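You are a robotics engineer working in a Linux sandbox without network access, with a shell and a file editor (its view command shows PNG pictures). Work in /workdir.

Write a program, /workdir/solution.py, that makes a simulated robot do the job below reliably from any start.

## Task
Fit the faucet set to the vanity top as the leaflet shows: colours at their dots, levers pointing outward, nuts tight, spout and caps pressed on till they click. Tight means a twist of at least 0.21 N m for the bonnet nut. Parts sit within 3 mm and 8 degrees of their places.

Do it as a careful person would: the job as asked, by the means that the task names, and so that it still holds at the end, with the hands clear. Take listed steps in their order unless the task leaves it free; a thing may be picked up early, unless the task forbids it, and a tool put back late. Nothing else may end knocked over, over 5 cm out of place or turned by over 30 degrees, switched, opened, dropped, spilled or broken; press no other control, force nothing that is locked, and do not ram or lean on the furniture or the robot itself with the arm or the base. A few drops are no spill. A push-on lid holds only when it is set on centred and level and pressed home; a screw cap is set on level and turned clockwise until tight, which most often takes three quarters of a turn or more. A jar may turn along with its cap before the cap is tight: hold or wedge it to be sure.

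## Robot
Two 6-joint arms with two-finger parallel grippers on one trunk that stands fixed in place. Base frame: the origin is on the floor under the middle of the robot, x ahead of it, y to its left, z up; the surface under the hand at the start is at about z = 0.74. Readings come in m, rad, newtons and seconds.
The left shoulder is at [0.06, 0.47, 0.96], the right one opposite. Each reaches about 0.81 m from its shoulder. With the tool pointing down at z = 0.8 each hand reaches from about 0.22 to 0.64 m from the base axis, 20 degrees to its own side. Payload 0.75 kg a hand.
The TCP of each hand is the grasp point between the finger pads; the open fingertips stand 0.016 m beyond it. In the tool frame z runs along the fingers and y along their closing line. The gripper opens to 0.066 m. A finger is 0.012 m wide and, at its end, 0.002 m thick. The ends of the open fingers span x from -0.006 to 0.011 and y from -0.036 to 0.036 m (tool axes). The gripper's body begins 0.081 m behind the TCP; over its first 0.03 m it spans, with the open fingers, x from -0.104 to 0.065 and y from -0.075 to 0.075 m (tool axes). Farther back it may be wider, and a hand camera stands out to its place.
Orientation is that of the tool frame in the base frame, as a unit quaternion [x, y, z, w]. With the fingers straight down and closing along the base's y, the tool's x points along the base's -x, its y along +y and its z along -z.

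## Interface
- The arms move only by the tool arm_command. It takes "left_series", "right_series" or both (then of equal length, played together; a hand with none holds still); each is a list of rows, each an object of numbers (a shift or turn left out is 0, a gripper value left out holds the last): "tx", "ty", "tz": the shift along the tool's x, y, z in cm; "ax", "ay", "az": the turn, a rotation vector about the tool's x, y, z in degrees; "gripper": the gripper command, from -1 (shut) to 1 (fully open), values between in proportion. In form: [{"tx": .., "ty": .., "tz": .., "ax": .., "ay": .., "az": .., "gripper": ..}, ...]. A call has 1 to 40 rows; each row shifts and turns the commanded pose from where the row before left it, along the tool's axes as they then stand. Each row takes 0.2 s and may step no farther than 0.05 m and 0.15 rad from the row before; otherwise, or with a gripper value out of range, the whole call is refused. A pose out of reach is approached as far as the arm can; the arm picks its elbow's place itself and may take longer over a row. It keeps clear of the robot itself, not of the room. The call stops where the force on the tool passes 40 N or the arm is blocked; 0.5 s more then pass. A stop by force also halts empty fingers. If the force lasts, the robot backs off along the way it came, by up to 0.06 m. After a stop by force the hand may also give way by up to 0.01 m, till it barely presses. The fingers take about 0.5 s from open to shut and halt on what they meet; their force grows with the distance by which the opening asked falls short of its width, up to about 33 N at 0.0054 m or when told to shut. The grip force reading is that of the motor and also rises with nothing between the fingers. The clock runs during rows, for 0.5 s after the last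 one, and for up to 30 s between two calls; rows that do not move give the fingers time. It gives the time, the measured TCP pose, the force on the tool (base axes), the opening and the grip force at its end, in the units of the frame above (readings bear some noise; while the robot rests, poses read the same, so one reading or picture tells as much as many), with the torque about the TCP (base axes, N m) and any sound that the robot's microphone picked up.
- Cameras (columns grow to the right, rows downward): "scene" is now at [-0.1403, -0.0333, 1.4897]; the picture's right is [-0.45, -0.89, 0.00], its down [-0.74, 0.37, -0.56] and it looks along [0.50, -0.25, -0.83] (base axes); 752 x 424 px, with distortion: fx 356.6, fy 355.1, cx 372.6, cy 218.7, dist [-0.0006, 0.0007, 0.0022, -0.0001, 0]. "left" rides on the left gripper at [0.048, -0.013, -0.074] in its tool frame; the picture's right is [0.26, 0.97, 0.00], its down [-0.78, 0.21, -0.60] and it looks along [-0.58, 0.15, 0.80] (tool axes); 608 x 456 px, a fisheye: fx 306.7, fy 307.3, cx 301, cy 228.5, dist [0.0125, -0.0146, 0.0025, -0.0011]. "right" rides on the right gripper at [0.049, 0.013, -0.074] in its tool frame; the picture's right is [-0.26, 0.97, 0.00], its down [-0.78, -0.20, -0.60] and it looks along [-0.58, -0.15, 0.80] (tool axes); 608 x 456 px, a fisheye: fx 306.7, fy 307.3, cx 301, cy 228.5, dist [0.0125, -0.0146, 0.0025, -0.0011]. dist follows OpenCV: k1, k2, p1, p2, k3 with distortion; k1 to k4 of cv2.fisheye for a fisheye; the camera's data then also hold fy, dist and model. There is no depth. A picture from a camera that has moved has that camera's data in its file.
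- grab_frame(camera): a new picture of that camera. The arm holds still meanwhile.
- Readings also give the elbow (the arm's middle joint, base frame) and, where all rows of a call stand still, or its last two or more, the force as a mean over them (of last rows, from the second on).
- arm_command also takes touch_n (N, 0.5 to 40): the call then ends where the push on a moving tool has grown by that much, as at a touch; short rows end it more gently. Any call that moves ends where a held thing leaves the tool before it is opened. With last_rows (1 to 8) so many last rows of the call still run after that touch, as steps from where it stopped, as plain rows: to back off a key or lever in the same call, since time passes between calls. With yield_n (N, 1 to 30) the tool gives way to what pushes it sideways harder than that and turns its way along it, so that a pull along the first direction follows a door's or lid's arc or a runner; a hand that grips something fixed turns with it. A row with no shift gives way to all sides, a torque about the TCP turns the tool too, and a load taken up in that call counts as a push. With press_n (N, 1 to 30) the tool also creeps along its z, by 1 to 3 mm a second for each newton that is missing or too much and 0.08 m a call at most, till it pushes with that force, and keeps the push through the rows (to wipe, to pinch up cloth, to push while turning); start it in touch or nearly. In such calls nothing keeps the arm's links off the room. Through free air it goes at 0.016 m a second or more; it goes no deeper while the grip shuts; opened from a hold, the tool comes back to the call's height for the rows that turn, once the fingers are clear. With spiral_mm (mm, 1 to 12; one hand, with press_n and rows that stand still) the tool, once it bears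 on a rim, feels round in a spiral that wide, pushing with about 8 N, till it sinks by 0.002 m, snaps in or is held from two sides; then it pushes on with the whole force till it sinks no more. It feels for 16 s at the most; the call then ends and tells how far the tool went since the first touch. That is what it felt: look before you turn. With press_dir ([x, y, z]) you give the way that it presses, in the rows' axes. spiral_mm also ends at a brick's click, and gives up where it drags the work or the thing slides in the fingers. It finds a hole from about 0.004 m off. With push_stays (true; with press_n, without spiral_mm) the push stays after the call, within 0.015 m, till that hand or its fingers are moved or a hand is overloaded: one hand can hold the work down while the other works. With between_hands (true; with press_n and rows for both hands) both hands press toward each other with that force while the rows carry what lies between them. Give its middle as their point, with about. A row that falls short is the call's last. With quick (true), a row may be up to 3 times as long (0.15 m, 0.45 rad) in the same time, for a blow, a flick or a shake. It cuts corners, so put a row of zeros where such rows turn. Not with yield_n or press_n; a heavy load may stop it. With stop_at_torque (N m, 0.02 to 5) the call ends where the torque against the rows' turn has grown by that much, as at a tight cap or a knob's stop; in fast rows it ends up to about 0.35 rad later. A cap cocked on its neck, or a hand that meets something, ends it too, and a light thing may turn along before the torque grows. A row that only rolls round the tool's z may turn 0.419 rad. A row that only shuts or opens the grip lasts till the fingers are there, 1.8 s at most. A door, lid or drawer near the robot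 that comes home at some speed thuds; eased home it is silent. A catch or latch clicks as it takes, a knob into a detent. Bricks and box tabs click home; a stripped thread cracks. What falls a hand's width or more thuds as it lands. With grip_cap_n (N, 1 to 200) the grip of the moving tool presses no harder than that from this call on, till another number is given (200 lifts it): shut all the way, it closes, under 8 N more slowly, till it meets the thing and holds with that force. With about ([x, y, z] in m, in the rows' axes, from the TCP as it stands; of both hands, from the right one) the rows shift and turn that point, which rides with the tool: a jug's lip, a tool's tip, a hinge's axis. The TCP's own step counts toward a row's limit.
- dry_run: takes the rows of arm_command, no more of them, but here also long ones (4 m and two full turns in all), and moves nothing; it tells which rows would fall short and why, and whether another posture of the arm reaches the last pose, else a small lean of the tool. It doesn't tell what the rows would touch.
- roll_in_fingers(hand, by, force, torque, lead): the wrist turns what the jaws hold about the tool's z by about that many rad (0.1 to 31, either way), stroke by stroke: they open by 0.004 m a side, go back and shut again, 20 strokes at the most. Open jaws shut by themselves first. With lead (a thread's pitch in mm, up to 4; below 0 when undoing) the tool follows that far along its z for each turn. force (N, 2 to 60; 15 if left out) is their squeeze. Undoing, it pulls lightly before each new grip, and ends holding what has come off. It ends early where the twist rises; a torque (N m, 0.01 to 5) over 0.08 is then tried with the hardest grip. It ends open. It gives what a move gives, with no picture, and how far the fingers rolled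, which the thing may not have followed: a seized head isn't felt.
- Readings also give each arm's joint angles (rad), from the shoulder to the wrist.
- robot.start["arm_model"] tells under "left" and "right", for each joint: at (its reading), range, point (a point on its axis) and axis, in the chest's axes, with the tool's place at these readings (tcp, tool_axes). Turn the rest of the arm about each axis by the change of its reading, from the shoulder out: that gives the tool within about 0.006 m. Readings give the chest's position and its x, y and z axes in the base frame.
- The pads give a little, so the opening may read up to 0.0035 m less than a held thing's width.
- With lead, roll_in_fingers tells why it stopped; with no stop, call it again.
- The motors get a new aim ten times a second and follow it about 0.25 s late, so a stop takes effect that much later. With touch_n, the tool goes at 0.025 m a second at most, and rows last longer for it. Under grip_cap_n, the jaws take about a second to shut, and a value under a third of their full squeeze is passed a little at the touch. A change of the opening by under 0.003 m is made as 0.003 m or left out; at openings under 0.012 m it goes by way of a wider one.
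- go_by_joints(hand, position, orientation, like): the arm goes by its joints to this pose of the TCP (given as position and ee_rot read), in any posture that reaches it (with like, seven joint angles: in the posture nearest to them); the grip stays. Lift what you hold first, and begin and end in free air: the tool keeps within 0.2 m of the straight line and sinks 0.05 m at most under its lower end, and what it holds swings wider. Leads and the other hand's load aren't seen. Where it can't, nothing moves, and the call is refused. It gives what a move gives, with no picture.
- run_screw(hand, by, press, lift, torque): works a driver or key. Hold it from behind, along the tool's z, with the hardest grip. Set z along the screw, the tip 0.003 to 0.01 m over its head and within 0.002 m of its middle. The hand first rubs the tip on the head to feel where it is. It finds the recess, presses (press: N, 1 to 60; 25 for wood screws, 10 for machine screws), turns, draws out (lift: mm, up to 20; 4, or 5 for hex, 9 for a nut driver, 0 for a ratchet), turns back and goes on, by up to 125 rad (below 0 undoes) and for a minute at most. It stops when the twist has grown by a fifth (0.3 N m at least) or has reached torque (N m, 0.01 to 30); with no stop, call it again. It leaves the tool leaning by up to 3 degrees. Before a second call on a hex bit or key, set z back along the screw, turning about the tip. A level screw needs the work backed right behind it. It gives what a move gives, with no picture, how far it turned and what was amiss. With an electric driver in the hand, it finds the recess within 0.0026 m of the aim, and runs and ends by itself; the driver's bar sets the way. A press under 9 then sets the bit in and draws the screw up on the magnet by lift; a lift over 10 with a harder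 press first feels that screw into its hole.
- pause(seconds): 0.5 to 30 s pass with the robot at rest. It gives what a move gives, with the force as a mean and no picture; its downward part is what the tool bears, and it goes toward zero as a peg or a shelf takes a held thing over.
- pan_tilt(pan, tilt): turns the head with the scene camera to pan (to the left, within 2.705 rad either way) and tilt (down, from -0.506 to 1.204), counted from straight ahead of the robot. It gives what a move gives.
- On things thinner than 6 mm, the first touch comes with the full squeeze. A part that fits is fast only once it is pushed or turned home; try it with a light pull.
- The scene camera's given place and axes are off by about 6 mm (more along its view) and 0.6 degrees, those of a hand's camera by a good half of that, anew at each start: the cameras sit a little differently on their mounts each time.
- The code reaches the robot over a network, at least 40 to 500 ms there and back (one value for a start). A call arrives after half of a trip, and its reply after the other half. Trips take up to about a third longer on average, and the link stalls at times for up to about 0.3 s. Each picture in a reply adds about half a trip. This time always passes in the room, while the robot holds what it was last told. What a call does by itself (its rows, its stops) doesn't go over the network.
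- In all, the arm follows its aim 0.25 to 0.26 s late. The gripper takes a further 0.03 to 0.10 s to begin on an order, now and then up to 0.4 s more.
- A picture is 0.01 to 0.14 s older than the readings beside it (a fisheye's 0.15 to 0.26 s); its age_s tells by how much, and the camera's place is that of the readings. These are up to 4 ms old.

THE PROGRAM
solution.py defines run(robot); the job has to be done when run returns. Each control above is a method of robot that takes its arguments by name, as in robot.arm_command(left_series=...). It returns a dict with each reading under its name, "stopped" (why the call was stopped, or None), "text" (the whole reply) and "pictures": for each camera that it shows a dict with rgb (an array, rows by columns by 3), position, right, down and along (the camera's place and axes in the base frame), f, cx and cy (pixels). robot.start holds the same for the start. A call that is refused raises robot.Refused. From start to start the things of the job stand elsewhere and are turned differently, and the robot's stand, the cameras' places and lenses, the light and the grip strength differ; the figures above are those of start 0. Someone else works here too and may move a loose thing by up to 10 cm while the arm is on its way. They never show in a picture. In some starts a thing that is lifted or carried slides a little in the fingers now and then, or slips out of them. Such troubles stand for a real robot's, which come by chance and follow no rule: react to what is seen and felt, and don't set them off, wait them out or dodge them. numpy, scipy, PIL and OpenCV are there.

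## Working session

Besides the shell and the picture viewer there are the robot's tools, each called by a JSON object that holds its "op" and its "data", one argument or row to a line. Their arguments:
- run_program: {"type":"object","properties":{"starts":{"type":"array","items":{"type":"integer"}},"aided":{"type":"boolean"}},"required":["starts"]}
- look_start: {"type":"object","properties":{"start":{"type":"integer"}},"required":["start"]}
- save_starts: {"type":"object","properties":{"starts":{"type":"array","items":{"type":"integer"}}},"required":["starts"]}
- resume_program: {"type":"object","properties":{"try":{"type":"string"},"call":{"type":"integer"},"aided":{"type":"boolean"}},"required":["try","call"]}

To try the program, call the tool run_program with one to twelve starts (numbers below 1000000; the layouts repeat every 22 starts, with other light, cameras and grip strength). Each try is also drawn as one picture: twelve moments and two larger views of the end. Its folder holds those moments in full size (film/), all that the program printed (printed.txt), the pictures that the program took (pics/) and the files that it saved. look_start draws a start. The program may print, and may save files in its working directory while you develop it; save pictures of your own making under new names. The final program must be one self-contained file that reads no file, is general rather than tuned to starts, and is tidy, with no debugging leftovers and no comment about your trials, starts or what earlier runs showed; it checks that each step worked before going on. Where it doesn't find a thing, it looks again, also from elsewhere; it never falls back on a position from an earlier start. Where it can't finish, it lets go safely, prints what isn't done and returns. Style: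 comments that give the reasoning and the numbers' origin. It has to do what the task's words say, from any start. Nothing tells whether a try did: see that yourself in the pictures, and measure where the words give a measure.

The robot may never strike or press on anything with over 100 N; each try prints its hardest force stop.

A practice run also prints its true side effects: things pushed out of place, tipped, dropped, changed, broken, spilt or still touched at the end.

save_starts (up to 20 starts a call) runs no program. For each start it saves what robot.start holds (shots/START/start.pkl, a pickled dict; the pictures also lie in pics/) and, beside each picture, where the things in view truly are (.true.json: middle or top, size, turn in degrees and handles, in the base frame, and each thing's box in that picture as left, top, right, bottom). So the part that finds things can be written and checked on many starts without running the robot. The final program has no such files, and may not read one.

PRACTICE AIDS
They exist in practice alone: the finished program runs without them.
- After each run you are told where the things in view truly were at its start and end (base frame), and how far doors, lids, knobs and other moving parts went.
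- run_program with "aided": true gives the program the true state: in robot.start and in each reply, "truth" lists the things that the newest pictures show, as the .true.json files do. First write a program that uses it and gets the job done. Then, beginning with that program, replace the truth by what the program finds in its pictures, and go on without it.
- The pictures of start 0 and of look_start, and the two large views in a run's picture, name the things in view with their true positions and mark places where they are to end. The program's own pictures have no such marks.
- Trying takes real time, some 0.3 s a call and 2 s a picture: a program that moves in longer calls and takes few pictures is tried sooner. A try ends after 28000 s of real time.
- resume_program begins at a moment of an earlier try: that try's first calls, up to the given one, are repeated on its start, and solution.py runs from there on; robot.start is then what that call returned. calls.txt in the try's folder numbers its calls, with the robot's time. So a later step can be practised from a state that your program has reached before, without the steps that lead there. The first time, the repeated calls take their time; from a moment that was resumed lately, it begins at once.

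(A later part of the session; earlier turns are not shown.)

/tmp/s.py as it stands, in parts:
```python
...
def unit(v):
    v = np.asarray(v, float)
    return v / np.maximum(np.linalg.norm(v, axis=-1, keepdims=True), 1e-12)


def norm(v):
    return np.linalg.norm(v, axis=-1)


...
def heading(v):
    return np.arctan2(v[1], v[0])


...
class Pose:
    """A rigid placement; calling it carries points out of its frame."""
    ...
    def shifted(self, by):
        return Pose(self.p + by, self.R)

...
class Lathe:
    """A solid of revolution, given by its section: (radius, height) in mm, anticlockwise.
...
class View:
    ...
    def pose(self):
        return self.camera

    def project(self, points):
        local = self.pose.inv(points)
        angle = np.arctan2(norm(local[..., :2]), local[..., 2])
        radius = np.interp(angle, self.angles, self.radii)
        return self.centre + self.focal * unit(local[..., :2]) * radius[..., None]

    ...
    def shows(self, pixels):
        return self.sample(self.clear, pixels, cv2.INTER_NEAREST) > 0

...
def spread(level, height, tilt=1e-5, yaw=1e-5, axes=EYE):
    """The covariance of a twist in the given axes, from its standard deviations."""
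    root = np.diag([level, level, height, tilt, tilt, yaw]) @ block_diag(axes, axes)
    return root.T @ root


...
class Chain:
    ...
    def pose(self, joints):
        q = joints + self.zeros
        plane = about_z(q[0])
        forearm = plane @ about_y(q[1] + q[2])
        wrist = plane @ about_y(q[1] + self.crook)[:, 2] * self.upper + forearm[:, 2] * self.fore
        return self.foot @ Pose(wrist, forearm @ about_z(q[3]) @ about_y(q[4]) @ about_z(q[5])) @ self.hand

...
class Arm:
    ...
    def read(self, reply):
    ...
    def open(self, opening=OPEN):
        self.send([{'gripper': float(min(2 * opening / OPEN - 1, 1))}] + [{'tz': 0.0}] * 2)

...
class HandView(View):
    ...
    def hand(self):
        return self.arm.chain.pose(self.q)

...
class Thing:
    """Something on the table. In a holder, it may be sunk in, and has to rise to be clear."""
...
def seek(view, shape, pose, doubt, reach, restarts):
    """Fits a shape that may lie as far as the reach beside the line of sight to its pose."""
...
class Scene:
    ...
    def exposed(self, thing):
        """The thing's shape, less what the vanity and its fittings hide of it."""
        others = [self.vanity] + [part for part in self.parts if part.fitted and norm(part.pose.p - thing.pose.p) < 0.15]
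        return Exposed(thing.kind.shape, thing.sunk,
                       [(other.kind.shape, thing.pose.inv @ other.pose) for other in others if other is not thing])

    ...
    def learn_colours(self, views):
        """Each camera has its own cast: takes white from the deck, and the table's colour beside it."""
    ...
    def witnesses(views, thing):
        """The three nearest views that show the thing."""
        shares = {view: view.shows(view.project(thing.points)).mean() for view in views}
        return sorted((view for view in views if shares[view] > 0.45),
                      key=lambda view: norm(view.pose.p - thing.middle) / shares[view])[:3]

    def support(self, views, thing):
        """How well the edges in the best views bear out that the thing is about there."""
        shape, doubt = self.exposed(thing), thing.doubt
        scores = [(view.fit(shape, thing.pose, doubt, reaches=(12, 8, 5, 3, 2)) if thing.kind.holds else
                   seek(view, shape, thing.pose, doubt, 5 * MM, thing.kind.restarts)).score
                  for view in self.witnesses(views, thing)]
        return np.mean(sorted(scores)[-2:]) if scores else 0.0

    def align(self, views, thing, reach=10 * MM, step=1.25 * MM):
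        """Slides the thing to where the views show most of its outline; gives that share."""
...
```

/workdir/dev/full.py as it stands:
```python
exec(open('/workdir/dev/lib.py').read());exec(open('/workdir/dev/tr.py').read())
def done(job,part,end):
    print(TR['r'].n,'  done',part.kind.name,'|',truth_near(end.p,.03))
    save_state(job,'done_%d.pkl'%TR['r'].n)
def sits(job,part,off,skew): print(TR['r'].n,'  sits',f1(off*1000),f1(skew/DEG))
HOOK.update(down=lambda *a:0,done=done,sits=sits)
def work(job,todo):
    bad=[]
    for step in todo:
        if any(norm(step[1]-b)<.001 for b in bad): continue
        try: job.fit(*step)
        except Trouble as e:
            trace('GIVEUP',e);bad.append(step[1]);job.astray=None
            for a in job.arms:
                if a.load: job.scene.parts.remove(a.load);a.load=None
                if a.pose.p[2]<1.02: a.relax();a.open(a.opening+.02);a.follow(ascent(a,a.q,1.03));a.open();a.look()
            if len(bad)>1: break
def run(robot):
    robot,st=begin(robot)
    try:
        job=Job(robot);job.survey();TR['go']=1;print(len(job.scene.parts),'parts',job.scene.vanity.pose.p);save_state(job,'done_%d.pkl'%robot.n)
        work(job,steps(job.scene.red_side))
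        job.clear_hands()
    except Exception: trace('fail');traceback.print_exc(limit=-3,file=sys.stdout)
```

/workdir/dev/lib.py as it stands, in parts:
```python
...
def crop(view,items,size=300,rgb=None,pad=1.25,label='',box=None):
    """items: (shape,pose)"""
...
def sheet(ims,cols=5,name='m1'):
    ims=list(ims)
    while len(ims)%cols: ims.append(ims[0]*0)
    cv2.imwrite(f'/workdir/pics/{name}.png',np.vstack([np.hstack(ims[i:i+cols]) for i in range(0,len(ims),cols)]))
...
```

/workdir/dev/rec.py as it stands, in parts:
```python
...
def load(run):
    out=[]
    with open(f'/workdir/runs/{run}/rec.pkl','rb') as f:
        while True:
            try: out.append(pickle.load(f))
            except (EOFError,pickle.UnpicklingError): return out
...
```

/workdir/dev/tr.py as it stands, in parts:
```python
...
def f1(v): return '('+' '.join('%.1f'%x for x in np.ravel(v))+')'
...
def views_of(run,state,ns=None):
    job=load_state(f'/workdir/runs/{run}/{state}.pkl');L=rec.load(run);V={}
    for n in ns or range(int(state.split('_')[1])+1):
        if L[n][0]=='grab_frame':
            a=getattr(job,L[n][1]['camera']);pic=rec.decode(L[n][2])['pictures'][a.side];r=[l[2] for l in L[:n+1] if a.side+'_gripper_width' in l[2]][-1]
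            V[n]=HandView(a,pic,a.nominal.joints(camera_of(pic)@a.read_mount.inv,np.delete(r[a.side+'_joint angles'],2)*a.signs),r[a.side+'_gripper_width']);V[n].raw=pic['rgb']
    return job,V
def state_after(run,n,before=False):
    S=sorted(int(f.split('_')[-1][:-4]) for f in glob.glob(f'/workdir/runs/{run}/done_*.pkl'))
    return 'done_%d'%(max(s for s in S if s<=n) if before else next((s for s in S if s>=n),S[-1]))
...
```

```bash
cd /workdir; cat > dev/t1.py <<'EOF'
exec(open('/workdir/dev/full.py').read())
def survey_views(run):
    S=sorted(int(f.split('_')[-1][:-4]) for f in glob.glob(f'/workdir/runs/{run}/done_*.pkl'))
    L=rec.load(run);ns=[n for n,l in enumerate(L) if l[0]=='grab_frame'][:17]
    job,V=views_of(run,'done_%d'%S[0],ns)
    sc=job.scene;sc.furniture=[*STAND,sc.furniture[-1]];sc.parts=[];views=list(V.values());sc.learn_colours(views)
    T={}
    for l in L[:ns[-1]+1]:
        for t in l[2].get('truth',[]):
            if 'centre' in t: T[(t['name'],)+tuple(np.round(t['centre'][:2],2))]=t
    return job,views,list(T.values())
if __name__=='__main__':
  ims=[]
  for run,p in (('030_start52',(.222,-.542)),('030_start64',(.213,-.030))):
    job,views,T=survey_views(run)
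    print([(t['name'],t['centre']) for t in T if 'ring' in t['name'] or 'bell' in t['name']])
    th=Thing(RING,Pose((*p,TABLE)));print(job.scene.align(views,th),th.pose.p, job.scene.support(views,th))
    W=job.scene.witnesses(views,th)
    for i,v in enumerate(views):
        s=v.shows(v.project(th.points)).mean()
        if s>.1:
            m=seek(v,job.scene.exposed(th),th.pose,th.doubt,5*MM,th.kind.restarts)
            ims.append(crop(v,[(RING.shape,m.pose)],250,pad=2,label='%d %.2f %s sc%.2f'%(i,s,v in W,m.score)))
  sheet(ims,5)
EOF
python3 dev/t1.py
```

```text
[('handle bell', [0.428, 0.101, 0.763]), ('handle bell', [0.298, -0.667, 0.763]), ('base ring', [0.308, -0.053, 0.744]), ('base ring', [0.229, -0.54, 0.744]), ('base ring', [0.265, 0.113, 0.744])]
0.33869232860571746 [ 0.22 -0.54  0.74] 0.3512933306276208
[('handle bell', [0.443, -0.033, 0.763]), ('handle bell', [0.357, -0.652, 0.763]), ('base ring', [0.213, -0.03, 0.744]), ('base ring', [0.293, -0.56, 0.744]), ('base ring', [0.353, 0.068, 0.744])]
0.5516736740694315 [ 0.21 -0.03  0.74] 0.630617645662313
```

View /workdir/pics/m1.png

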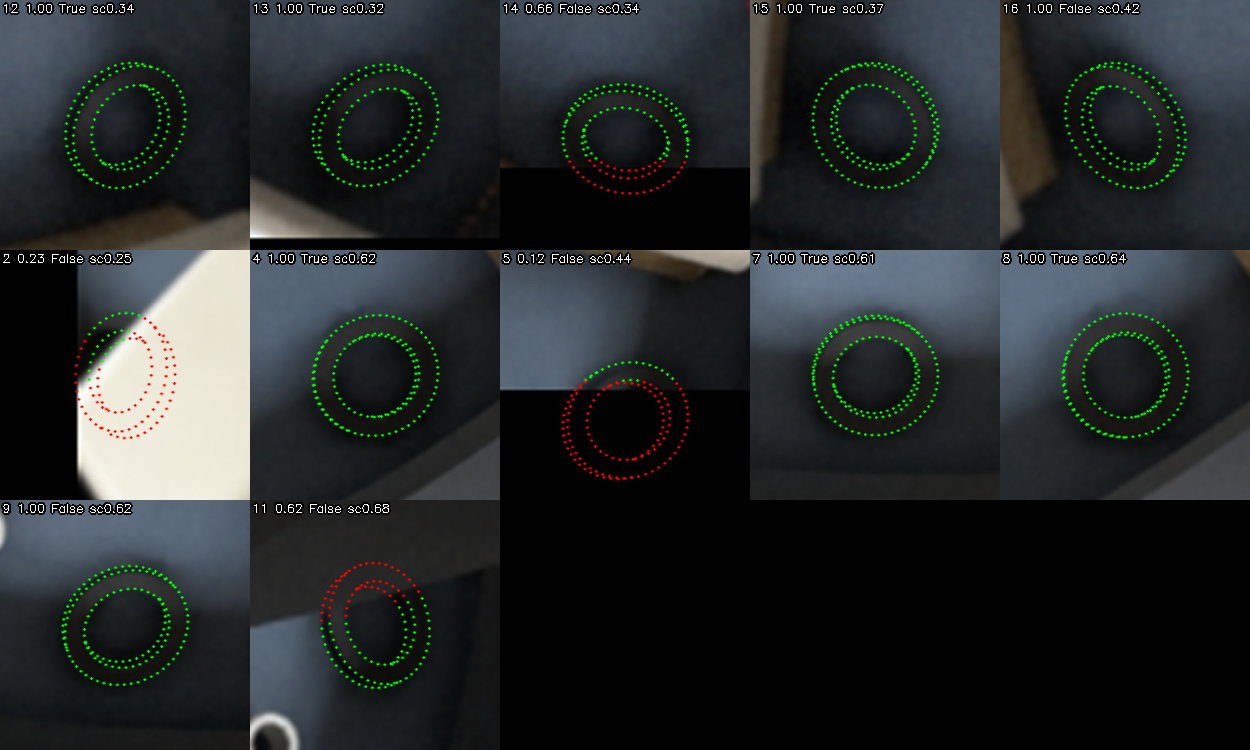

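```bash
cd /workdir; grep -h "sight base ring" runs/02[4-9]_*/out.txt runs/030_*/out.txt | awk '{print $5}' | cut -d/ -f1 | sort -n | head -40 | tr '\n' ' '; echo; for k in "handle bell" "drain stopper" "seal sleeve" "red cap" "blue cap" "bonnet nut" "lift pin" ; do echo -n "$k: "; grep -h "sight $k" runs/029_*/out.txt runs/030_*/out.txt | awk '{print $5}' | cut -d/ -f1 | sort -n | head -14 | tr '\n' ' '; echo; done; cat src/e_arm.py
```

```text
0.06 0.11 0.11 0.12 0.15 0.22 0.31 0.31 0.34 0.35 0.39 0.39 0.42 0.44 0.45 0.45 0.46 0.47 0.47 0.48 0.49 0.49 0.50 0.50 0.50 0.50 0.50 0.50 0.50 0.51 0.51 0.51 0.51 0.51 0.52 0.52 0.52 0.52 0.53 0.53 
handle bell: 0.09 0.13 0.50 0.54 0.55 0.56 0.57 0.57 0.58 0.60 0.60 0.61 0.62 0.62 
drain stopper: 0.58 0.60 0.64 0.64 0.67 0.67 0.67 0.68 0.69 0.70 0.70 0.72 0.72 0.72 
seal sleeve: 0.09 0.62 0.64 0.69 0.69 0.72 0.72 0.73 0.73 0.74 0.74 0.74 0.75 0.76 
red cap: 0.10 0.53 0.56 0.59 0.66 0.70 0.73 0.74 0.75 0.76 0.78 0.78 0.79 0.79 
blue cap: 0.69 0.70 0.72 0.72 0.73 0.73 0.73 0.75 0.76 0.76 0.76 0.76 0.76 0.76 
bonnet nut: 0.62 0.68 0.69 0.70 0.70 0.70 0.70 0.70 0.70 0.71 0.71 0.71 0.71 0.71 
lift pin: 0.39 0.55 0.56 0.58 0.60 0.60 0.60 0.60 0.61 0.62 0.62 0.63 0.63 0.63 
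# ---------------------------------------------------------------- arms

class Trouble(Exception):
    """A step didn't work; it may be tried again."""


class Astray(Trouble):
    """A part has to be looked for, round the place where it last was."""

    def __init__(self, part, place, why):
        super().__init__(f'the {part.kind.name} {why}')
        self.part, self.place = part, place


ROW = 0.2   # seconds
# The joints act as springs with friction. How far each gives (rad per N m), and the torque at
# which it starts to move backward and forward, are measured in free air.
GIVE = np.array([0.008, 0.0064, 0.0052, 0.012, 0.012, 0.03])
FRICTION = np.array([[-0.3, -1.9, -1.35, -0.08, -0.3, -0.04], [0.3, 1.15, 1.35, 0.08, 0.3, 0.04]])
BEARING = GIVE * FRICTION[1] * [0, 1, 0, 0, 0, 0]   # the lead with which the hand is about to sink
PITCHING = np.array([0, 1, 1, 0, 1, 0], bool)   # the joints whose torque stands out from the noise
# How far the true arm may differ from its model: six joint zeros, two link lengths, and the
# twists of its foot and of its hand.
ARM_DOUBT = block_diag(np.diag(np.repeat([0.7, 2.2], 3) * DEG) ** 2, np.eye(2) * (2 * MM) ** 2,
                       spread(6 * MM, 2 * MM, 0.3 * DEG), spread(1 * MM, 1.5 * MM, 0.3 * DEG))
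# Silhouette edges of a finger and corners of its blade and root, in mm in the tool frame with y
# counted from its gripping face; triangulated from the hand cameras at several openings.
FINGER_EDGES = (((-0.5, 0.0, 17.5), (-22.8, 6.1, -44.5), 24), ((9.0, 0.3, 16.1), (3.6, 0.1, 15.8), 6),
                ((8.7, 2.7, 15.9), (16.4, 18.4, -22.0), 24))
FINGER_BLADE = np.array([(11, 0, 16), (1.5, 0, 16), (10, 2.5, 16), (22, 5.5, -38), (20, 24.5, -37),
                         (-25, 6.6, -51), (-25, 25, -51)]) * MM
FINGER_ROOT = np.array([(x, y, z) for y in (6.5, 25) for x, z in
                        ((22, -39), (27, -43), (28, -49), (21, -59), (20, -81), (-20, -81), (-25, -53))]) * MM


def fingers(points, opening):
    return [(points + Y * opening / 2) * [1, side, 1] for side in (1, -1)]


def about_y(angle):
    c, s = np.cos(angle), np.sin(angle)
    return np.array([[c, 0, s], [0, 1, 0], [-s, 0, c]])


def about_z(angle):
    c, s = np.cos(angle), np.sin(angle)
    return np.array([[c, -s, 0], [s, c, 0], [0, 0, 1]])


class Chain:
    """Kinematics of a turning foot, shoulder, elbow and three-axis wrist, with their errors."""

    def __init__(self, shoulder, lengths, crook, errors):
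        self.zeros = errors[:6]
        self.upper, self.fore = lengths[:2] + errors[6:8]
        self.crook = crook
        self.foot = Pose(shoulder).nudged(errors[8:14])
        self.hand = Pose(Z * lengths[2]).nudged(errors[14:20])
        self.from_foot, self.from_hand = self.foot.inv, self.hand.inv

    def pose(self, joints):
        q = joints + self.zeros
        plane = about_z(q[0])
        forearm = plane @ about_y(q[1] + q[2])
        wrist = plane @ about_y(q[1] + self.crook)[:, 2] * self.upper + forearm[:, 2] * self.fore
        return self.foot @ Pose(wrist, forearm @ about_z(q[3]) @ about_y(q[4]) @ about_z(q[5])) @ self.hand

    def joints(self, pose, like=np.zeros(6)):
        """The elbow-up joint angles for a tool pose, or None if it is too far. Of the wrist's two
        ways to bend, it takes the one that is more like the given posture."""
        wrist = self.from_foot @ pose @ self.from_hand
        far = norm(wrist.p)
        if not 0.12 < far < self.upper + self.fore:
            return None
        slope = np.arccos(wrist.p[2] / far)
        upper = slope - np.arccos((far ** 2 + self.upper ** 2 - self.fore ** 2) / (2 * far * self.upper))
        fore = slope + np.arccos((far ** 2 + self.fore ** 2 - self.upper ** 2) / (2 * far * self.fore))
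        R = (about_z(heading(wrist.p)) @ about_y(fore)).T @ wrist.R
        way = 1 if np.cos(heading(R[:, 2]) - like[3]) > 0 else -1
        return np.array([heading(wrist.p), upper - self.crook, fore - upper + self.crook, heading(way * R[:, 2]),
                         way * np.arccos(np.clip(R[2, 2], -1, 1)), heading(way * R[2] * [-1, 1, 0])]) - self.zeros

    def jacobian(self, joints, point=(0, 0, 0)):
        """Shift of a point of the tool and turn of the tool, per turn of each joint."""
        here = self.pose(joints)
        moved = [self.pose(joints + step) for step in np.eye(6) * 1e-5]
        return np.transpose([np.r_[m(point) - here(point), turn_of(m.R @ here.R.T)] for m in moved]) / 1e-5


def camera_of(picture):
    axes = Rotation.from_matrix(np.c_[picture['right'], picture['down'], picture['along']])
    return Pose(picture['position'], axes.as_matrix())


class Arm:
    """One arm with its hand and camera. Poses are true ones, as far as calibration knows them."""

    def __init__(self, robot, side):
        self.robot, self.side = robot, side
        model = robot.start['arm_model'][side]
        self.signs = np.ones(6) if side == 'right' else np.array([-1, 1, 1, -1, 1, -1])
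        self.limits = np.delete(model['range'], 2, 0).T
        shoulder, elbow, wrist = np.array(model['point'])[[1, 3, 5]]
        self.shoulder = shoulder + robot.start['chest position']
        outward = about_z(self.signs[0] * model['at'][0])[:, 0]
        crook = np.arctan2((elbow - shoulder) @ outward, (elbow - shoulder)[2]) - model['at'][1]
        self.build = self.shoulder, norm([elbow - shoulder, wrist - elbow, model['tcp'] - wrist]), crook
        self.errors = np.zeros(len(ARM_DOUBT))
        self.nominal = self.chain = Chain(*self.build, self.errors)
        self.drift = np.zeros(6)   # the way each joint was last driven, or 0 if that isn't known
        self.load = self.held = self.grip = None   # the part in hand, its pose there, and the grip on it
        self.clicked = False
        self.read(robot.start)
        self.mount = self.read_mount = self.pose.inv @ camera_of(robot.start['pictures'][side])

    def read(self, reply):
        self.reply = reply
        reading = {key[len(self.side) + 1:]: value for key, value in reply.items() if key.startswith(self.side)}
        # The joints and the turn read to about 0.6 mrad, the position to 0.08 mm: all are merged.
        q = np.delete(reading['joint angles'], 2) * self.signs
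        pose, weights = self.nominal.pose(q), np.repeat([0.6 / 0.08, 1], 3)
        off = np.r_[reading['position'] - pose.p, turn_of(Rotation.from_quat(reading['ee_rot']).as_matrix() @ pose.R.T)]
        slopes = self.nominal.jacobian(q) * weights[:, None]
        self.q = q + np.linalg.solve(slopes.T @ slopes + np.eye(6), slopes.T @ (off * weights))
        self.force = np.array(reading.get('mean force', reading['force']))
        self.torque, self.opening = np.array(reading['ft_torque']), reading['gripper_width']
        self.clicked |= bool(re.search('heard:.*(snap|click)', reply['text']))

    @property
    def pose(self):
        return self.chain.pose(self.q)

    def bearing(self, point):
        return heading(np.asarray(point) - self.shoulder)

    def reach(self, pose, margin=0.0, like=np.zeros(6)):
        """Joint angles for the pose, if it keeps this far (rad) from stops and singular postures."""
        q = self.chain.joints(pose, like)
        if q is None or q[2] < self.chain.crook + 0.26 + margin or abs(q[4]) < 0.1 + margin:
            return None
        return q if np.all((q > self.limits[0] + 0.03 + margin) & (q < self.limits[1] - 0.03 - margin)) else None

    def effort(self):
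        """What each motor exerts beyond gravity. The force reading is reckoned from just that."""
        axes = self.nominal.jacobian(self.q, self.nominal.from_hand.p)
        felt = -np.r_[self.force @ axes[:3, :3], self.torque @ axes[3:, 3:]]
        return np.where(PITCHING, felt, 0.7 * self.drift * FRICTION[1])

    def aim(self):
        """Where the motors aim. Against an obstacle they stiffen to over twice their free rate."""
        effort = self.effort()
        free = np.clip(effort, *1.7 * FRICTION)
        return self.q + GIVE * (free + 0.4 * (effort - free))

    def push(self):
        """How hard the shoulder bears down at the hand, beyond its own friction."""
        return (self.effort()[1] - FRICTION[1, 1]) / norm((self.pose.p - self.shoulder)[:2])

    def free_push(self):
        """The push as it reads while the hand sinks freely. It reads less as long as the shoulder rests."""
        return np.clip(self.push(), 0.5, 2)

    def send(self, rows, **options):
        for first in range(0, len(rows), 40):
            series = {self.side + '_series': rows[first:first + 40]}
            self.read(self.robot.arm_command(**series, **options))
            if self.load and (self.opening < self.grip.width / 2 or 'left the tool' in self.reply['text']):
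                raise Astray(self.load, self.pose.p, 'slipped out of the fingers')
            if self.reply['stopped']:
                break
        return self.reply['stopped']

    def drive(self, aims, rest=2, **options):
        """Takes the motors' aim through these joint angles; the first is where it stands now."""
        poses = [self.nominal.pose(aim) for aim in aims]
        rows = []
        for a, b in zip(poses, poses[1:]):
            twist = a.twist_to(b)
            count = int(max(norm(twist[:3]) / 0.048, norm(twist[3:]) / 0.145)) + 1
            for i in range(count):
                step = np.r_[twist[:3] @ turn(twist[3:] * i / count) * 100, twist[3:] / DEG] / count
                rows.append(dict(zip(('tx', 'ty', 'tz', 'ax', 'ay', 'az'), step.tolist())))
        stopped = self.send(rows + [{'tz': 0.0}] * rest, **options)
        if stopped and not options:
            raise Trouble(f'the {self.side} hand was stopped: {stopped}')
        return stopped

    def follow(self, path, steady=False, **options):
        """Takes the joints along a path, each aim leading by what that joint's friction needs.
        In a steady move, a joint that goes on as before is taken to have its lead already."""
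        effort, last, aims = np.clip(self.effort(), *1.7 * FRICTION), self.q, [self.aim()]
        kept = (aims[0] - last - GIVE * effort) * steady
        for q in path:
            way = np.sign(q - last) * (np.abs(q - last) > 0.0007)
            starts = (way != 0) & ((way != self.drift) | (not steady))
            effort = np.where(starts, np.where(way > 0, FRICTION[1], FRICTION[0]) * (0.7 if steady else 1), effort)
            last, self.drift = np.where(way, q, last), np.where(way, way, self.drift)
            aims.append(last + GIVE * effort + kept)
        return self.drive(aims, **options)

    def line(self, start, goal, speed):
        """Joint angles, a row apart, along a straight line."""
        twist = start.twist_to(goal)
        count = int(max(norm(twist[:3]) / (ROW * speed), norm(twist[3:]) / 0.1)) + 1
        path = [self.reach(start.nudged(twist * (i + 1) / count), like=self.q) for i in range(count)]
        if any(q is None for q in path):
            raise Trouble(f'the {self.side} hand cannot reach')
        return path

    def sweep(self, start, end, speed=0.17):
        """Joint angles, a row apart, with all joints turning evenly."""
        places = [self.chain.pose(q).p for q in np.linspace(start, end, 5)]
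        count = int(max(norm(np.diff(places, axis=0)).sum() / (ROW * speed), norm((end - start)[3:]) / 0.125)) + 2
        return list(np.linspace(start, end, count)[1:])

    def move(self, goal, speed=0.08, **options):
        return self.follow(self.line(self.pose, goal, speed), **options)

    def veer(self, aside, point):
        """The turn of the joints that shifts a point of the tool aside. That is left to the
        wrist, which has far less friction than shoulder and elbow."""
        slopes = self.chain.jacobian(self.q, point)[:2] * [0, 0, 0, 1, 1, 0]
        return np.linalg.solve(slopes.T @ slopes + 0.003 * np.eye(6), slopes.T @ aside[:2])

    def inch(self, step, aside, point):
        path = self.line(self.pose, self.pose.shifted(step), 0.015)
        self.follow(path + self.veer(aside, point), steady=True)

    def bear(self, more, aside, point):
        """Adds so many newtons to a plumb push at a point of the tool. Aiming lower instead
        would tip the hand, as the wrist would go on while the shoulder is held up."""
        aim, levers = self.aim(), self.chain.jacobian(self.q, point)[2]
        self.drive([aim, aim - 0.6 * GIVE * levers * more + self.veer(aside, point)], rest=1)

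    def ease(self, goal, point, tries=2):
        """Comes down to the goal from above, so that the friction stays the same, and steers a
        point of the tool onto its place."""
        for above in (12 * MM, 9 * MM):
            off = goal(point) - self.pose(point)
            if norm(off[:2]) > 2.5 * MM or off[2] < -above - 6 * MM or norm(self.pose.twist_to(goal)[3:]) > 1.2 * DEG:
                self.move(goal.shifted(Z * above))
        for _ in range(8):
            off = goal(point) - self.pose(point)
            trace('ease', self, off)
            if off[2] > -1 * MM or self.push() > 7:
                break
            self.inch(Z * max(off[2], -4 * MM), 0.7 * off, point)
        if off[2] > 2.2 * MM and tries > 1:   # a joint has broken loose with a jerk
            self.move(goal.shifted(Z * 14 * MM))
            self.ease(goal, point, tries - 1)

    def relax(self):
        """Takes the strain out of the joints, so that the hand won't jump when it grips or lets go."""
        self.drive([self.aim(), self.q + BEARING / 2])

    def open(self, opening=OPEN):
        self.send([{'gripper': float(min(2 * opening / OPEN - 1, 1))}] + [{'tz': 0.0}] * 2)

    def shut(self, force):
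        if force < 7:   # fingers that graze the table would stall under so light a cap
            self.send([{'gripper': float(2 * self.grip.width / OPEN - 1)}, {'tz': 0.0}], grip_cap_n=12)
        self.send([{'gripper': -1.0}] + [{'tz': 0.0}] * 3, grip_cap_n=float(force))
        if self.opening > self.grip.width:   # a light grip closes slowly
            self.send([{'tz': 0.0}] * 6)

    def nudge(self, change):
        self.errors = self.errors + change
        self.chain = Chain(*self.build, self.errors)

    def snap(self):
        picture = self.robot.grab_frame(camera=self.side)['pictures'][self.side]
        return picture, self.nominal.joints(camera_of(picture) @ self.read_mount.inv, self.q), self.opening

    def find_mount(self, snaps):
        """Finds how the camera sits from where the fingers show. In the mean of several pictures
        they alone stay sharp."""
        picture, _, opening = snaps[0]
        mean = np.sqrt(np.mean([snap[0]['rgb'].astype(np.float32) ** 2 for snap in snaps], 0))
        view = View({**picture, 'rgb': mean}, self.mount)
        view.grain = 100
        edges = Wire(*[line(*ends, count) for a, b, count in FINGER_EDGES
                       for ends in fingers(np.array([a, b]) * MM, opening)])
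        match = view.fit(edges, Pose(), spread(3 * MM, 3 * MM, 0.2 * DEG, 0.2 * DEG),
                         reaches=(20, 14, 10, 6, 4, 2, 1.5, 1.2))
        if match.score < 0.6:
            raise Trouble(f'the {self.side} camera does not show the fingers')
        self.mount = match.pose.inv @ self.mount

    def look(self):
        return HandView(self, *self.snap())


class HandView(View):
    """A picture with the fingers masked, whose pose keeps up with the arm's calibration."""

    def __init__(self, arm, picture, q, opening):
        super().__init__(picture)
        self.arm, self.q, self.opening = arm, q, opening
        self.chain = self.colours = None
        for corners in fingers(FINGER_BLADE, opening) + fingers(FINGER_ROOT, opening):
            self.cover(self.hand(corners))

    @property
    def hand(self):
        return self.arm.chain.pose(self.q)

    @property
    def pose(self):
        if self.chain is not self.arm.chain:
            self.chain, self.camera = self.arm.chain, self.hand @ self.arm.mount
        return self.camera
```

```bash
cd /workdir; grep "sight base ring 0\.[1-4]" runs/02[4-9]_*/out.txt runs/030_*/out.txt | sed 's/runs\///; s/\/out.txt//' | head -40; cat src/k_plan.py src/f_room.py
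```

```text
026_start0:447   sight base ring 0.39/1.00 (0.4 0.0 0.1)
026_start0:578   sight base ring 0.45/1.00 (-1.6 1.9 0.5)
027_start8:465   sight base ring 0.39/0.82 (-0.5 0.8 -0.1)
027_start8:473   sight base ring 0.22/0.61 (1.0 0.2 0.4)
028_start11:427   sight base ring 0.47/1.00 (0.5 0.3 -0.4)
028_start11:439   sight base ring 0.44/1.00 (-1.1 -0.3 0.5)
028_start11:452   sight base ring 0.11/0.87 (-8.5 4.4 -0.4)
028_start11:468   sight base ring 0.49/1.00 (-0.0 0.0 0.6)
028_start11:563   sight base ring 0.47/1.00 (0.4 0.3 0.2)
028_start12:447   sight base ring 0.12/1.00 (7.4 5.1 0.8)
028_start19:613   sight base ring 0.34/1.00 (-0.0 0.2 0.4)
029_start33:440   sight base ring 0.49/1.00 (0.8 0.2 0.6)
029_start33:480   sight base ring 0.11/1.00 (2.7 -6.4 0.0)
030_start49:656   sight base ring 0.46/1.00 (0.6 0.4 0.6)
030_start52:556   sight base ring 0.15/0.96 (2.7 -10.1 2.1)
030_start52:607   sight base ring 0.48/1.00 (-0.2 -0.7 0.0)
030_start62:489   sight base ring 0.45/1.00 (-0.0 0.1 0.5)
030_start64:599   sight base ring 0.35/1.00 (1.9 -1.2 -0.8)
030_start64:640   sight base ring 0.31/1.00 (-3.2 0.1 -1.5)
030_start64:642   sight base ring 0.31/1.00 (-3.2 -1.9 1.7)
030_start64:644   sight base ring 0.42/1.00 (-1.4 0.4 0.7)
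# ---------------------------------------------------------------- planning

def cloud_of(arm):
    """Points of the hand and of what it holds."""
    points = hand_points(arm.opening)
    return points if arm.load is None else np.r_[points, arm.held(arm.load.kind.points)]


def ascent(arm, start, level, free=lambda pose: False):
    """Joint angles from a posture up to a level, as plumb as the arm's reach allows. Where the air is
    free, it keeps the elbow bent: in a straight arm, the joints' friction reads as a great force."""
    pose, path = arm.chain.pose(start), [start]
    inward, rise = unit((arm.shoulder - pose.p) * [1, 1, 0]), max(level - pose.p[2], 0)
    for step in np.diff(np.linspace(0, rise, int(np.ceil(rise / 0.025)) + 1)):
        pose = pose.shifted(Z * step)
        for _ in range(40):
            q, nearer = arm.reach(pose, 0.03, path[-1]), pose.shifted(inward * 3 * MM)
            if q is not None and (q[2] > min(start[2] - 0.05, arm.chain.crook + 0.6) or not free(nearer)):
                break
            pose = nearer
        else:
            return path
        path.append(q)
    return path


def route(arm, goal, terrain):
    """The lowest way up, across and down to the goal that clears everything."""
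    def free(pose):
        return terrain.headroom(pose(cloud), 20 * MM) > 18 * MM

    cloud, end = cloud_of(arm), arm.reach(goal)
    if end is None:
        raise Trouble(f'the {arm.side} hand cannot reach')
    for level in np.arange(TABLE + 0.05, TABLE + 0.45, 0.03):
        up, down = ascent(arm, arm.q, level, free), ascent(arm, end, level, free)
        across = arm.sweep(up[-1], down[-1])
        if all(free(arm.chain.pose(q)) for q in [up[-1]] + across):
            return up[1:] + across + down[-2::-1]
    raise Trouble(f'the {arm.side} hand finds no free way')


def strain(arm, q):
    """What a posture costs: a nearly straight elbow or wrist steers badly."""
    return (3 * max(0, 0.9 - q[2] + arm.chain.crook) ** 2 + 6 * max(0, 0.6 - abs(q[4])) ** 2
            + 0.3 * q[3] ** 2 + 0.06 * q[5] ** 2)


def rate(arm, hand, cloud, terrain, rise):
    """The cost of having the hand there and drawing it straight up; infinite if it can't be."""
    if hand.axis[2] > -0.3 or abs(hand.R[2, 1]) > 0.8:   # the fingers have to come down on either side
        return np.inf
    low, high = (arm.reach(hand.shifted(Z * height), 0.04) for height in (-5 * MM, rise))
    if low is None or high is None or max(abs(low[3]), abs(high[3])) > 1.4 or low[4] * high[4] < 0:
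        return np.inf
    points = hand(cloud)
    # The vanity's rim overhangs its feet, so tips that come aslant may reach a little way under it.
    under = (points[:, 2] < TABLE + 25 * MM) & (terrain.height(points, 4 * MM) > DECK - MM)
    points[under, :2] -= hand.axis[:2] * 12 * MM
    squeezes = ((2, 0, np.inf), (2, 1.5, 0.5), (4, 0, 2), (8, 0, 0.7), (20, 0, 0.2))   # mm beside, mm below, cost
    return strain(arm, high) + sum(cost for beside, below, cost in squeezes
                                   if terrain.headroom(points, beside * MM) < below * MM)


class Stop:
    """A pose in which a part rests, or is held aloft for the other hand, and how far it has to
    rise from there to be clear."""

    def __init__(self, pose, clear=0.0, aloft=False):
        self.pose, self.clear, self.aloft = pose, clear, aloft


class Carry:
    """A way to take a part to a stop: the arm, its grip and grasp, and the part's pose at the end."""

    def __init__(self, cost=np.inf, arm=None, grip=None, grasp=None, stop=None, end=None):
        self.cost, self.arm, self.grip, self.grasp, self.stop, self.end = cost, arm, grip, grasp, stop, end


TURNS = [Pose(R=turn(Z * yaw * DEG)) for yaw in range(0, 360, 15)]


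def turns(arm, kind, grip, grasp, stop, terrain):
    """A round part may be turned at will: the turns in which the grasp does at the stop, with
    their costs, the best first."""
    cloud, found = hand_points(grip.gape), []
    for way in TURNS if kind.round else TURNS[:1]:
        hand = stop.pose @ way @ grasp
        cost = rate(arm, hand, cloud, terrain, max(stop.clear, 15 * MM) + 22 * MM)
        if cost < np.inf:
            tilt = np.arccos(min(-hand.axis[2], 1))
            found.append((cost + tilt ** 2 + 0.25 * tilt + hand.R[2, 1] ** 2, way))
    return sorted(found, key=lambda pair: pair[0])


def takings(arm, kind, grips, start, terrain, misses=()):
    """The ways to take a part, the best first. Hand poses like those that have missed cost more."""
    def penalty(hand):
        return sum(3 * np.exp(-norm(hand.twist_to(miss) / np.repeat([0.03, 0.6], 3)) ** 2) for miss in misses)

    found = []
    for grip in grips:
        for grasp in grip.grasps(kind):
            found += cheapest(Carry(cost + grip.cost + penalty(start.pose @ way @ grasp), arm, grip, way @ grasp)
                              for cost, way in turns(arm, kind, grip, grasp, start, terrain))[:1]
    return cheapest(found)[:20]


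def carries(kind, ways, stop, terrain):
    """Those of the ways that also do at the stop, the best first."""
    return cheapest(Carry(taking.cost + cost, taking.arm, taking.grip, taking.grasp, stop, stop.pose @ way)
                    for taking in ways for cost, way in turns(taking.arm, kind, taking.grip, taking.grasp, stop, terrain))


def cheapest(ways):
    return sorted(ways, key=lambda way: way.cost)


class Planner:
    """Finds the next carry on a part's best way to its goal, which only the right arm reaches."""

    def __init__(self, scene, part, goal, misses):
        self.scene, self.part, self.kind, self.goal, self.misses = scene, part, part.kind, goal, misses
        self.right, self.left = scene.arms
        self.terrain, self.fallen = scene.terrain([part]), part.pose.axis[2] < 0.7

    def passes(self, arm):
        return self.kind is PIN and arm is self.left and not self.fallen

    def finish(self, start, giver=None):
        """The best carry from a stop to the goal. At a stop aloft, the giver's hand is in the way."""
        grips, terrain = [grip for grip in GRIPS[self.kind] if not grip.rough], self.terrain
        if giver:
            terrain = self.scene.terrain([self.part], [giver(body) for body in hand_bodies(OPEN / 2)])
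        ways = takings(self.right, self.kind, grips, start, terrain, self.misses)
        return (carries(self.kind, ways, self.goal, terrain) + [Carry()])[0]

    def stops(self, arm):
        """Free places on the table and on the vanity's rim that suit this arm and the right one."""
        kind, stops = self.kind, []
        table = box(range(-260, 41, 30), both(*range(270, 481, 30)), [-85])
        rim = box(range(-180, -50, 30), both(171), [0])[:0 if kind in CARTRIDGES else None]   # they topple easily
        points = sorted(self.scene.vanity.pose(np.r_[table, rim]),
                        key=lambda point: sum((norm(point - a.shoulder) - 0.45) ** 2 for a in (arm, self.right)))
        low = [point for point in points if point[2] < DECK - MM and point[0] > 0.27]

        def free(places, posture):
            body, near = posture(kind.points), self.terrain.height
            return [Stop(posture.shifted(place)) for place in places if near(place + body, 16 * MM).max() < place[2] + MM
                    and near(place + 1.3 * body).min() > place[2] - 2 * MM]

        if self.passes(arm):
            stops += [Stop(Pose(point + Z * 0.11), aloft=True) for point in low[:6:2]]
        elif kind not in (PIN, SPOUT):
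            stops += [stop for yaw in range(0, 1 if kind.round else 360, 90)
                      for stop in free(points, kind.resting(-Z, yaw * DEG))[:16:2 if kind.round else 5]]
        if self.fallen:
            # What has fallen over may have to be laid on its side first, or a lever stood on its hub.
            sides = [*kind.falls[:1 if kind.round else 2]] + [-X] * (kind is LEVER)
            roomy = [point for point in low if self.terrain.height(point, 60 * MM) < DECK - 0.03]
            stops += [stop for posture in kind.postures(sides, 45) for stop in free(roomy, posture)[:8:4]]
        return stops

    def search(self, unseen):
        """Looks two carries ahead. A way on that isn't in sight by then is taken to cost so much."""
        kind, start = self.kind, Stop(self.part.pose, self.part.clear)
        held = [Carry(0.0, arm, arm.grip, arm.held.inv) for arm in self.scene.arms if arm.load]
        best = Carry()
        if not held:
            best = self.finish(start)
        elif self.left.load and kind is PIN:
            best = self.finish(start, self.left.pose)
        elif self.right.load and not self.right.grip.rough:
            best = (carries(kind, held, self.goal, self.terrain) + [best])[0]
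        total, detour = best.cost, 1.5
        for arm in () if total < (np.inf if held else 2) else [held[0].arm] if held else self.scene.arms:
            grips = PASSING if self.passes(arm) else GRIPS[kind]
            stops = self.stops(arm)
            ways = stops and (held or takings(arm, kind, grips, start, self.terrain, self.misses))
            for stop in stops:
                ways = [way for way in ways if way.cost + detour < total]
                for first in carries(kind, ways, stop, self.terrain)[:24 if stop.aloft else 1:2]:
                    if first.cost + detour < total:
                        # The giver is taken to be a little higher, as the part may slide down in its fingers.
                        rest = self.finish(Stop(first.end), stop.aloft and first.end.shifted(Z * 6 * MM) @ first.grasp).cost
                        if not stop.aloft:   # more upright is better in any case
                            rest = min(rest, 10 if first.end.axis[2] > start.pose.axis[2] + 0.5 else unseen)
                        if first.cost + detour + rest < total:
                            best, total = first, first.cost + detour + rest
        trace('plan', self.part, best, total)
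        return best

    def next_carry(self):
        for unseen in (np.inf, np.inf, 30):
            carry = self.search(unseen)
            if carry.arm:
                return carry
            self.terrain.pare()
        if self.right.load or self.left.load:
            raise Trouble(f'no way was found to carry the {self.kind.name}')
        raise Astray(self.part, self.part.middle, 'lies where no hand can grip it')   # or it was seen amiss


def plan_strokes(arm, nut, terrain):
    """The hand's poses, 5 degrees apart, through the longest clockwise stroke round a nut.
    The farther away the nut is, the more the hand has to be tilted."""
    cloud, best, merit = hand_points(NUT_GRIP.gape), [], 0
    for tilt in np.arange(0, 40, 4) * DEG:
        stroke = []
        for yaw in arm.bearing(nut) + np.arange(100, -101, -5) * DEG:
            hand = Pose(nut) @ NUT_GRIP.grasp(yaw, tilt) @ Pose(X * 2 * MM)   # the nut nearer the wrist's axis
            stroke = stroke + [hand] if rate(arm, hand, cloud, terrain, 14 * MM) < 1.2 else []
            if len(stroke) / (1 + 8 * tilt) > merit:
                best, merit = stroke, len(stroke) / (1 + 8 * tilt)
    if len(best) < 5:
        raise Trouble('the hand has no room to turn the nut')
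    return best


def viewpoint(arm, target, distance, yaw=0.0, tilt=0.0, lean=0.0):
    """A hand pose that has the target in the part of the picture beyond the fingertips; tilted
    further where the arm is too short."""
    bearing = arm.bearing(target)
    for more in np.arange(0, 80, 3) * DEG:
        R = turn(about_z(bearing)[:, 1] * -more) @ hand_axes(bearing + yaw, tilt, lean)
        pose = Pose(target - R @ (arm.mount.p + distance * unit([-0.25, 0, 1])), R)
        if arm.reach(pose, 0.12) is not None:
            return pose
    return None


def lookouts(arm, target, distance, tilts, terrain):
    """Three hand poses from which the target is in plain sight: the nearest, then the most different."""
    eyes, chosen = {}, []
    for yaw, tilt in itertools.product(range(-75, 76, 25), tilts):
        pose = viewpoint(arm, target, distance, yaw * DEG, tilt * DEG)
        if pose and abs(arm.reach(pose)[3]) < 1.2 and terrain.headroom(pose(hand_points(OPEN)), 20 * MM) > 18 * MM:
            eyes[pose] = pose(arm.mount.p)
    plain = [pose for pose, eye in eyes.items()
             if terrain.headroom(np.linspace(target + 0.04 * unit(eye - target), eye, 40), 8 * MM) > 0]
    while eyes and len(chosen) < min(3, len(eyes)):
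        def novelty(pose):
            return min([norm(eyes[pose] - eyes[other]) for other in chosen],
                       default=-0.1 * norm(arm.pose.twist_to(pose))) + (pose in plain)

        chosen.append(max((pose for pose in eyes if pose not in chosen), key=novelty))
    return chosen
# ---------------------------------------------------------------- room to move

def filled(corners, spacing):
    """Points on the lines between all corners of a convex body."""
    return np.concatenate([np.linspace(a, b, int(norm(a - b) / spacing) + 2)
                           for a, b in itertools.combinations(corners, 2)])


# The hand behind its fingers: the fingers' rail, the camera, the housing opposite it, the wrist.
# All are taken to begin 5 mm early, as the hand may come that much lower than planned.
HAND_BODY = [filled(box(*spans), 18 * MM) for spans in (
    ((-20, 20), (-75, 75), (-76, -111)), ((35, 65), (-28, 28), (-66, -105)),
    ((-104, -30), (-32, 32), (-95, -145)), ((-35, 35), (-35, 35), (-111, -240)))]
FINGER_POINTS = np.r_[filled(np.r_[FINGER_BLADE, [(-5 * MM, 1 * MM, 16 * MM)]], 8 * MM), FINGER_ROOT]
VANITY_BODIES = ([filled(rim, 8 * MM) for rim in RIMS] + [BASIN]
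                 + [shape.hull() + place for shape, place in VANITY.members if isinstance(shape, Lathe)])


def hand_bodies(opening):
    return HAND_BODY + fingers(FINGER_POINTS, opening)


def hand_points(opening):
    return np.concatenate(hand_bodies(opening))


class Terrain:
    """A map of how high things stand on and round the table."""
    CELL, CORNER, SIZE = 2 * MM, np.array([-0.2, -1.1]), (600, 900)

    def __init__(self, bodies):
        slices = []
        for points in bodies:
            levels = np.linspace(points[:, 2].min(), points[:, 2].max(), 16)
            slices += [(top, points[points[:, 2] >= foot - 1e-9]) for foot, top in zip(levels, levels[1:])]
        self.heights = np.full(self.SIZE, TABLE, np.float32)
        for top, points in sorted(slices, key=lambda piece: piece[0]):
            cv2.fillConvexPoly(self.heights, cv2.convexHull(np.int32(np.c_[self.cells(points)[::-1]])), top)
        self.widened = {0: self.heights}

    def pare(self):
        """Takes all things to be a little slimmer and lower, which lets the fingers graze them."""
        self.heights = cv2.erode(self.heights, np.ones((3, 3))) - 0.7 * MM
        self.widened = {0: self.heights}

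    def cells(self, points):
        cells = np.clip((points[..., :2] - self.CORNER) / self.CELL + 0.5, 0, np.subtract(self.SIZE, 1))
        return cells[..., 0].astype(int), cells[..., 1].astype(int)

    def height(self, points, margin=0):
        """The greatest height within the margin round each point."""
        if margin not in self.widened:
            size = 2 * round(margin / self.CELL) + 1
            brush = cv2.getStructuringElement(cv2.MORPH_ELLIPSE, (size, size))
            self.widened[margin] = cv2.dilate(self.heights, brush)
        return self.widened[margin][self.cells(points)]

    def headroom(self, points, margin):
        return (points[:, 2] - self.height(points, margin)).min()

    def leeway(self, points):
        """The least shift aside that takes the points well away from all walls, if there is one."""
        shifts = sorted(grid(20 * MM, 4 * MM), key=norm)
        return next((shift for shift in shifts if self.headroom(points + shift, 12 * MM) > 0), ORIGIN)
```

```bash
cd /workdir; cat > dev/t2.py <<'EOF'
exec(open('/workdir/dev/full.py').read())
import re as _re
class Sil(Lathe):
    def outline(self, eye, spacing):
        away, bearing = max(norm(eye[:2]), 1e-6), heading(eye)
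        p,t=Lathe.outline(self,eye,spacing)
        r=norm(p[:,:2]);out=np.c_[unit(p[:,:2]),0*r];wall=np.where((r>.022)[:,None],out,-out);s=eye-p
        top=p[:,2]>self.top-1e-5;bot=p[:,2]<1e-5
        both=((s*wall).sum(1)>0)&(top&(s[:,2]>0)|bot&(s[:,2]<0))
        return p[~both],t[~both]
S=Sil((18.3, 0), (26.55, 0), (26.55, 7.4), (18.3, 7.4))
rows=[]
for f in sorted(glob.glob('/workdir/runs/02[6-9]_*/out.txt')+glob.glob('/workdir/runs/030_*/out.txt')):
    run=f.split('/')[-2];ns=[(int(m[1]),float(m[2])) for m in _re.finditer(r'(\d+) +sight base ring ([\d.]+)',open(f).read()) if float(m[2])<.54]
    if not ns: continue
    L=rec.load(run)
    for n,sc in ns:
        job,V=views_of(run,state_after(run,n),[n]);v=V[n]
        T=[t for t in L[n][2].get('truth',[]) if t['name']=='base ring']
        if not T: continue
        t=min(T,key=lambda t:norm(np.array(t['centre'])-v.hand.p));p=np.array(t['centre']);p[2]=TABLE if p[2]<.78 else job.scene.vanity.pose.p[2]
        th=Thing(RING,Pose(p));a=seek(v,RING.shape,th.pose,spread(8*MM,.6*MM,.8*DEG),14*MM,[Pose()]);b=seek(v,S,th.pose,spread(8*MM,.6*MM,.8*DEG),14*MM,[Pose()])
        fa=[];fb=[]
        for d in ((.05,0),(-.05,0),(0,.05),(0,-.05)):
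            q=th.pose.shifted(np.r_[d,0]);ma=seek(v,RING.shape,q,th.doubt,10*MM,[Pose()]);mb=seek(v,S,q,th.doubt,10*MM,[Pose()])
            if ma.seen>.5: fa.append(ma.score);fb.append(mb.score)
        print(run,n,sc,'z%.0f'%(p[2]*1000),'all %.2f sil %.2f'%(a.score,b.score),f1((b.pose.p-a.pose.p)*1000),'false %.2f %.2f'%(max(fa+[0]),max(fb+[0])))
EOF
python3 dev/t2.py
```

```text
026_start0 447 0.39 z740 all 0.50 sil 0.53 (0.0 0.0 -0.1) false 0.11 0.11
026_start0 578 0.45 z825 all 0.47 sil 0.62 (0.3 -0.1 -0.1) false 0.14 0.21
026_start0 578 0.53 z825 all 0.47 sil 0.62 (0.3 -0.1 -0.1) false 0.14 0.21
026_start0 791 0.53 z740 all 0.56 sil 0.66 (-0.0 -0.0 0.0) false 0.12 0.12
027_start8 465 0.39 z740 all 0.58 sil 0.59 (0.4 -0.1 0.2) false 0.14 0.17
027_start8 473 0.22 z740 all 0.54 sil 0.49 (0.0 0.0 -0.1) false 0.12 0.13
028_start11 427 0.47 z740 all 0.46 sil 0.49 (0.0 0.0 -0.2) false 0.12 0.11
028_start11 439 0.44 z740 all 0.43 sil 0.41 (0.2 0.1 -0.5) false 0.10 0.11
028_start11 452 0.11 z740 all 0.20 sil 0.25 (0.9 1.9 -0.5) false 0.13 0.17
028_start11 468 0.49 z740 all 0.50 sil 0.50 (0.0 -0.0 -0.6) false 0.12 0.14
028_start11 478 0.51 z740 all 0.52 sil 0.52 (0.1 -0.0 -0.5) false 0.12 0.14
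028_start11 560 0.51 z825 all 0.49 sil 0.58 (0.1 -0.2 -0.3) false 0.14 0.20
028_start11 563 0.47 z740 all 0.47 sil 0.51 (-0.0 -0.4 0.2) false 0.17 0.17
028_start12 447 0.12 z740 all 0.84 sil 0.90 (0.0 -0.0 -0.1) false 0.14 0.16
028_start19 613 0.34 z740 all 0.35 sil 0.38 (0.0 -0.5 0.3) false 0.10 0.10
028_start9 536 0.52 z825 all 0.51 sil 0.61 (0.1 -0.2 -0.2) false 0.16 0.16
029_start28 518 0.5 z825 all 0.47 sil 0.57 (0.1 -0.1 -0.6) false 0.20 0.21
029_start29 644 0.51 z825 all 0.54 sil 0.64 (0.2 -0.1 -0.2) false 0.22 0.23
029_start30 452 0.53 z740 all 0.53 sil 0.48 (1.0 -0.5 1.0) false 0.16 0.16
029_start33 440 0.49 z740 all 0.48 sil 0.50 (-0.1 0.1 -0.1) false 0.13 0.16
029_start33 480 0.11 z740 all 0.41 sil 0.80 (-6.1 5.1 0.1) false 0.17 0.22
029_start33 492 0.5 z740 all 0.62 sil 0.65 (-0.0 -0.1 -0.1) false 0.16 0.15
030_start48 591 0.5 z825 all 0.51 sil 0.62 (0.0 0.3 -0.2) false 0.18 0.24
030_start49 587 0.51 z825 all 0.51 sil 0.62 (0.1 -0.1 -0.3) false 0.23 0.25
030_start49 656 0.46 z825 all 0.49 sil 0.60 (0.1 -0.1 -0.3) false 0.23 0.26
030_start52 550 0.52 z825 all 0.49 sil 0.58 (0.0 -0.0 -0.1) false 0.18 0.14
030_start52 556 0.15 z740 all 0.00 sil 0.00 (0.0 0.0 0.0) false 0.00 0.00
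030_start52 607 0.48 z825 all 0.46 sil 0.58 (0.1 0.0 -0.0) false 0.15 0.15
030_start58 746 0.5 z825 all 0.64 sil 0.72 (0.1 -0.1 -0.0) false 0.19 0.20
030_start62 447 0.53 z825 all 0.53 sil 0.61 (0.1 0.1 -0.1) false 0.19 0.25
030_start62 489 0.45 z825 all 0.52 sil 0.62 (-0.0 0.1 -0.2) false 0.20 0.19
030_start63 465 0.06 z740 all 0.86 sil 0.87 (0.1 -0.0 -0.0) false 0.13 0.12
030_start64 599 0.35 z825 all 0.00 sil 0.00 (0.0 0.0 0.0) false 0.00 0.00
030_start64 640 0.31 z825 all 0.51 sil 0.59 (0.1 -0.1 -0.1) false 0.14 0.17
030_start64 642 0.31 z825 all 0.25 sil 0.39 (-8.8 4.7 0.0) false 0.19 0.19
030_start64 644 0.42 z825 all 0.05 sil 0.07 (-5.0 1.4 0.0) false 0.12 0.14
030_start64 751 0.5 z825 all 0.24 sil 0.24 (2.6 1.2 -0.2) false 0.24 0.26
030_start64 777 0.52 z825 all 0.25 sil 0.24 (6.2 0.3 -0.0) false 0.24 0.29
030_start64 777 0.5 z825 all 0.25 sil 0.24 (6.2 0.3 -0.0) false 0.24 0.29
030_start64 817 0.52 z825 all 0.22 sil 0.25 (4.4 1.2 -0.6) false 0.25 0.29
030_start64 817 0.51 z825 all 0.22 sil 0.25 (4.4 1.2 -0.6) false 0.25 0.29
030_start64 829 0.5 z825 all 0.26 sil 0.24 (7.3 3.3 0.0) false 0.25 0.26
```

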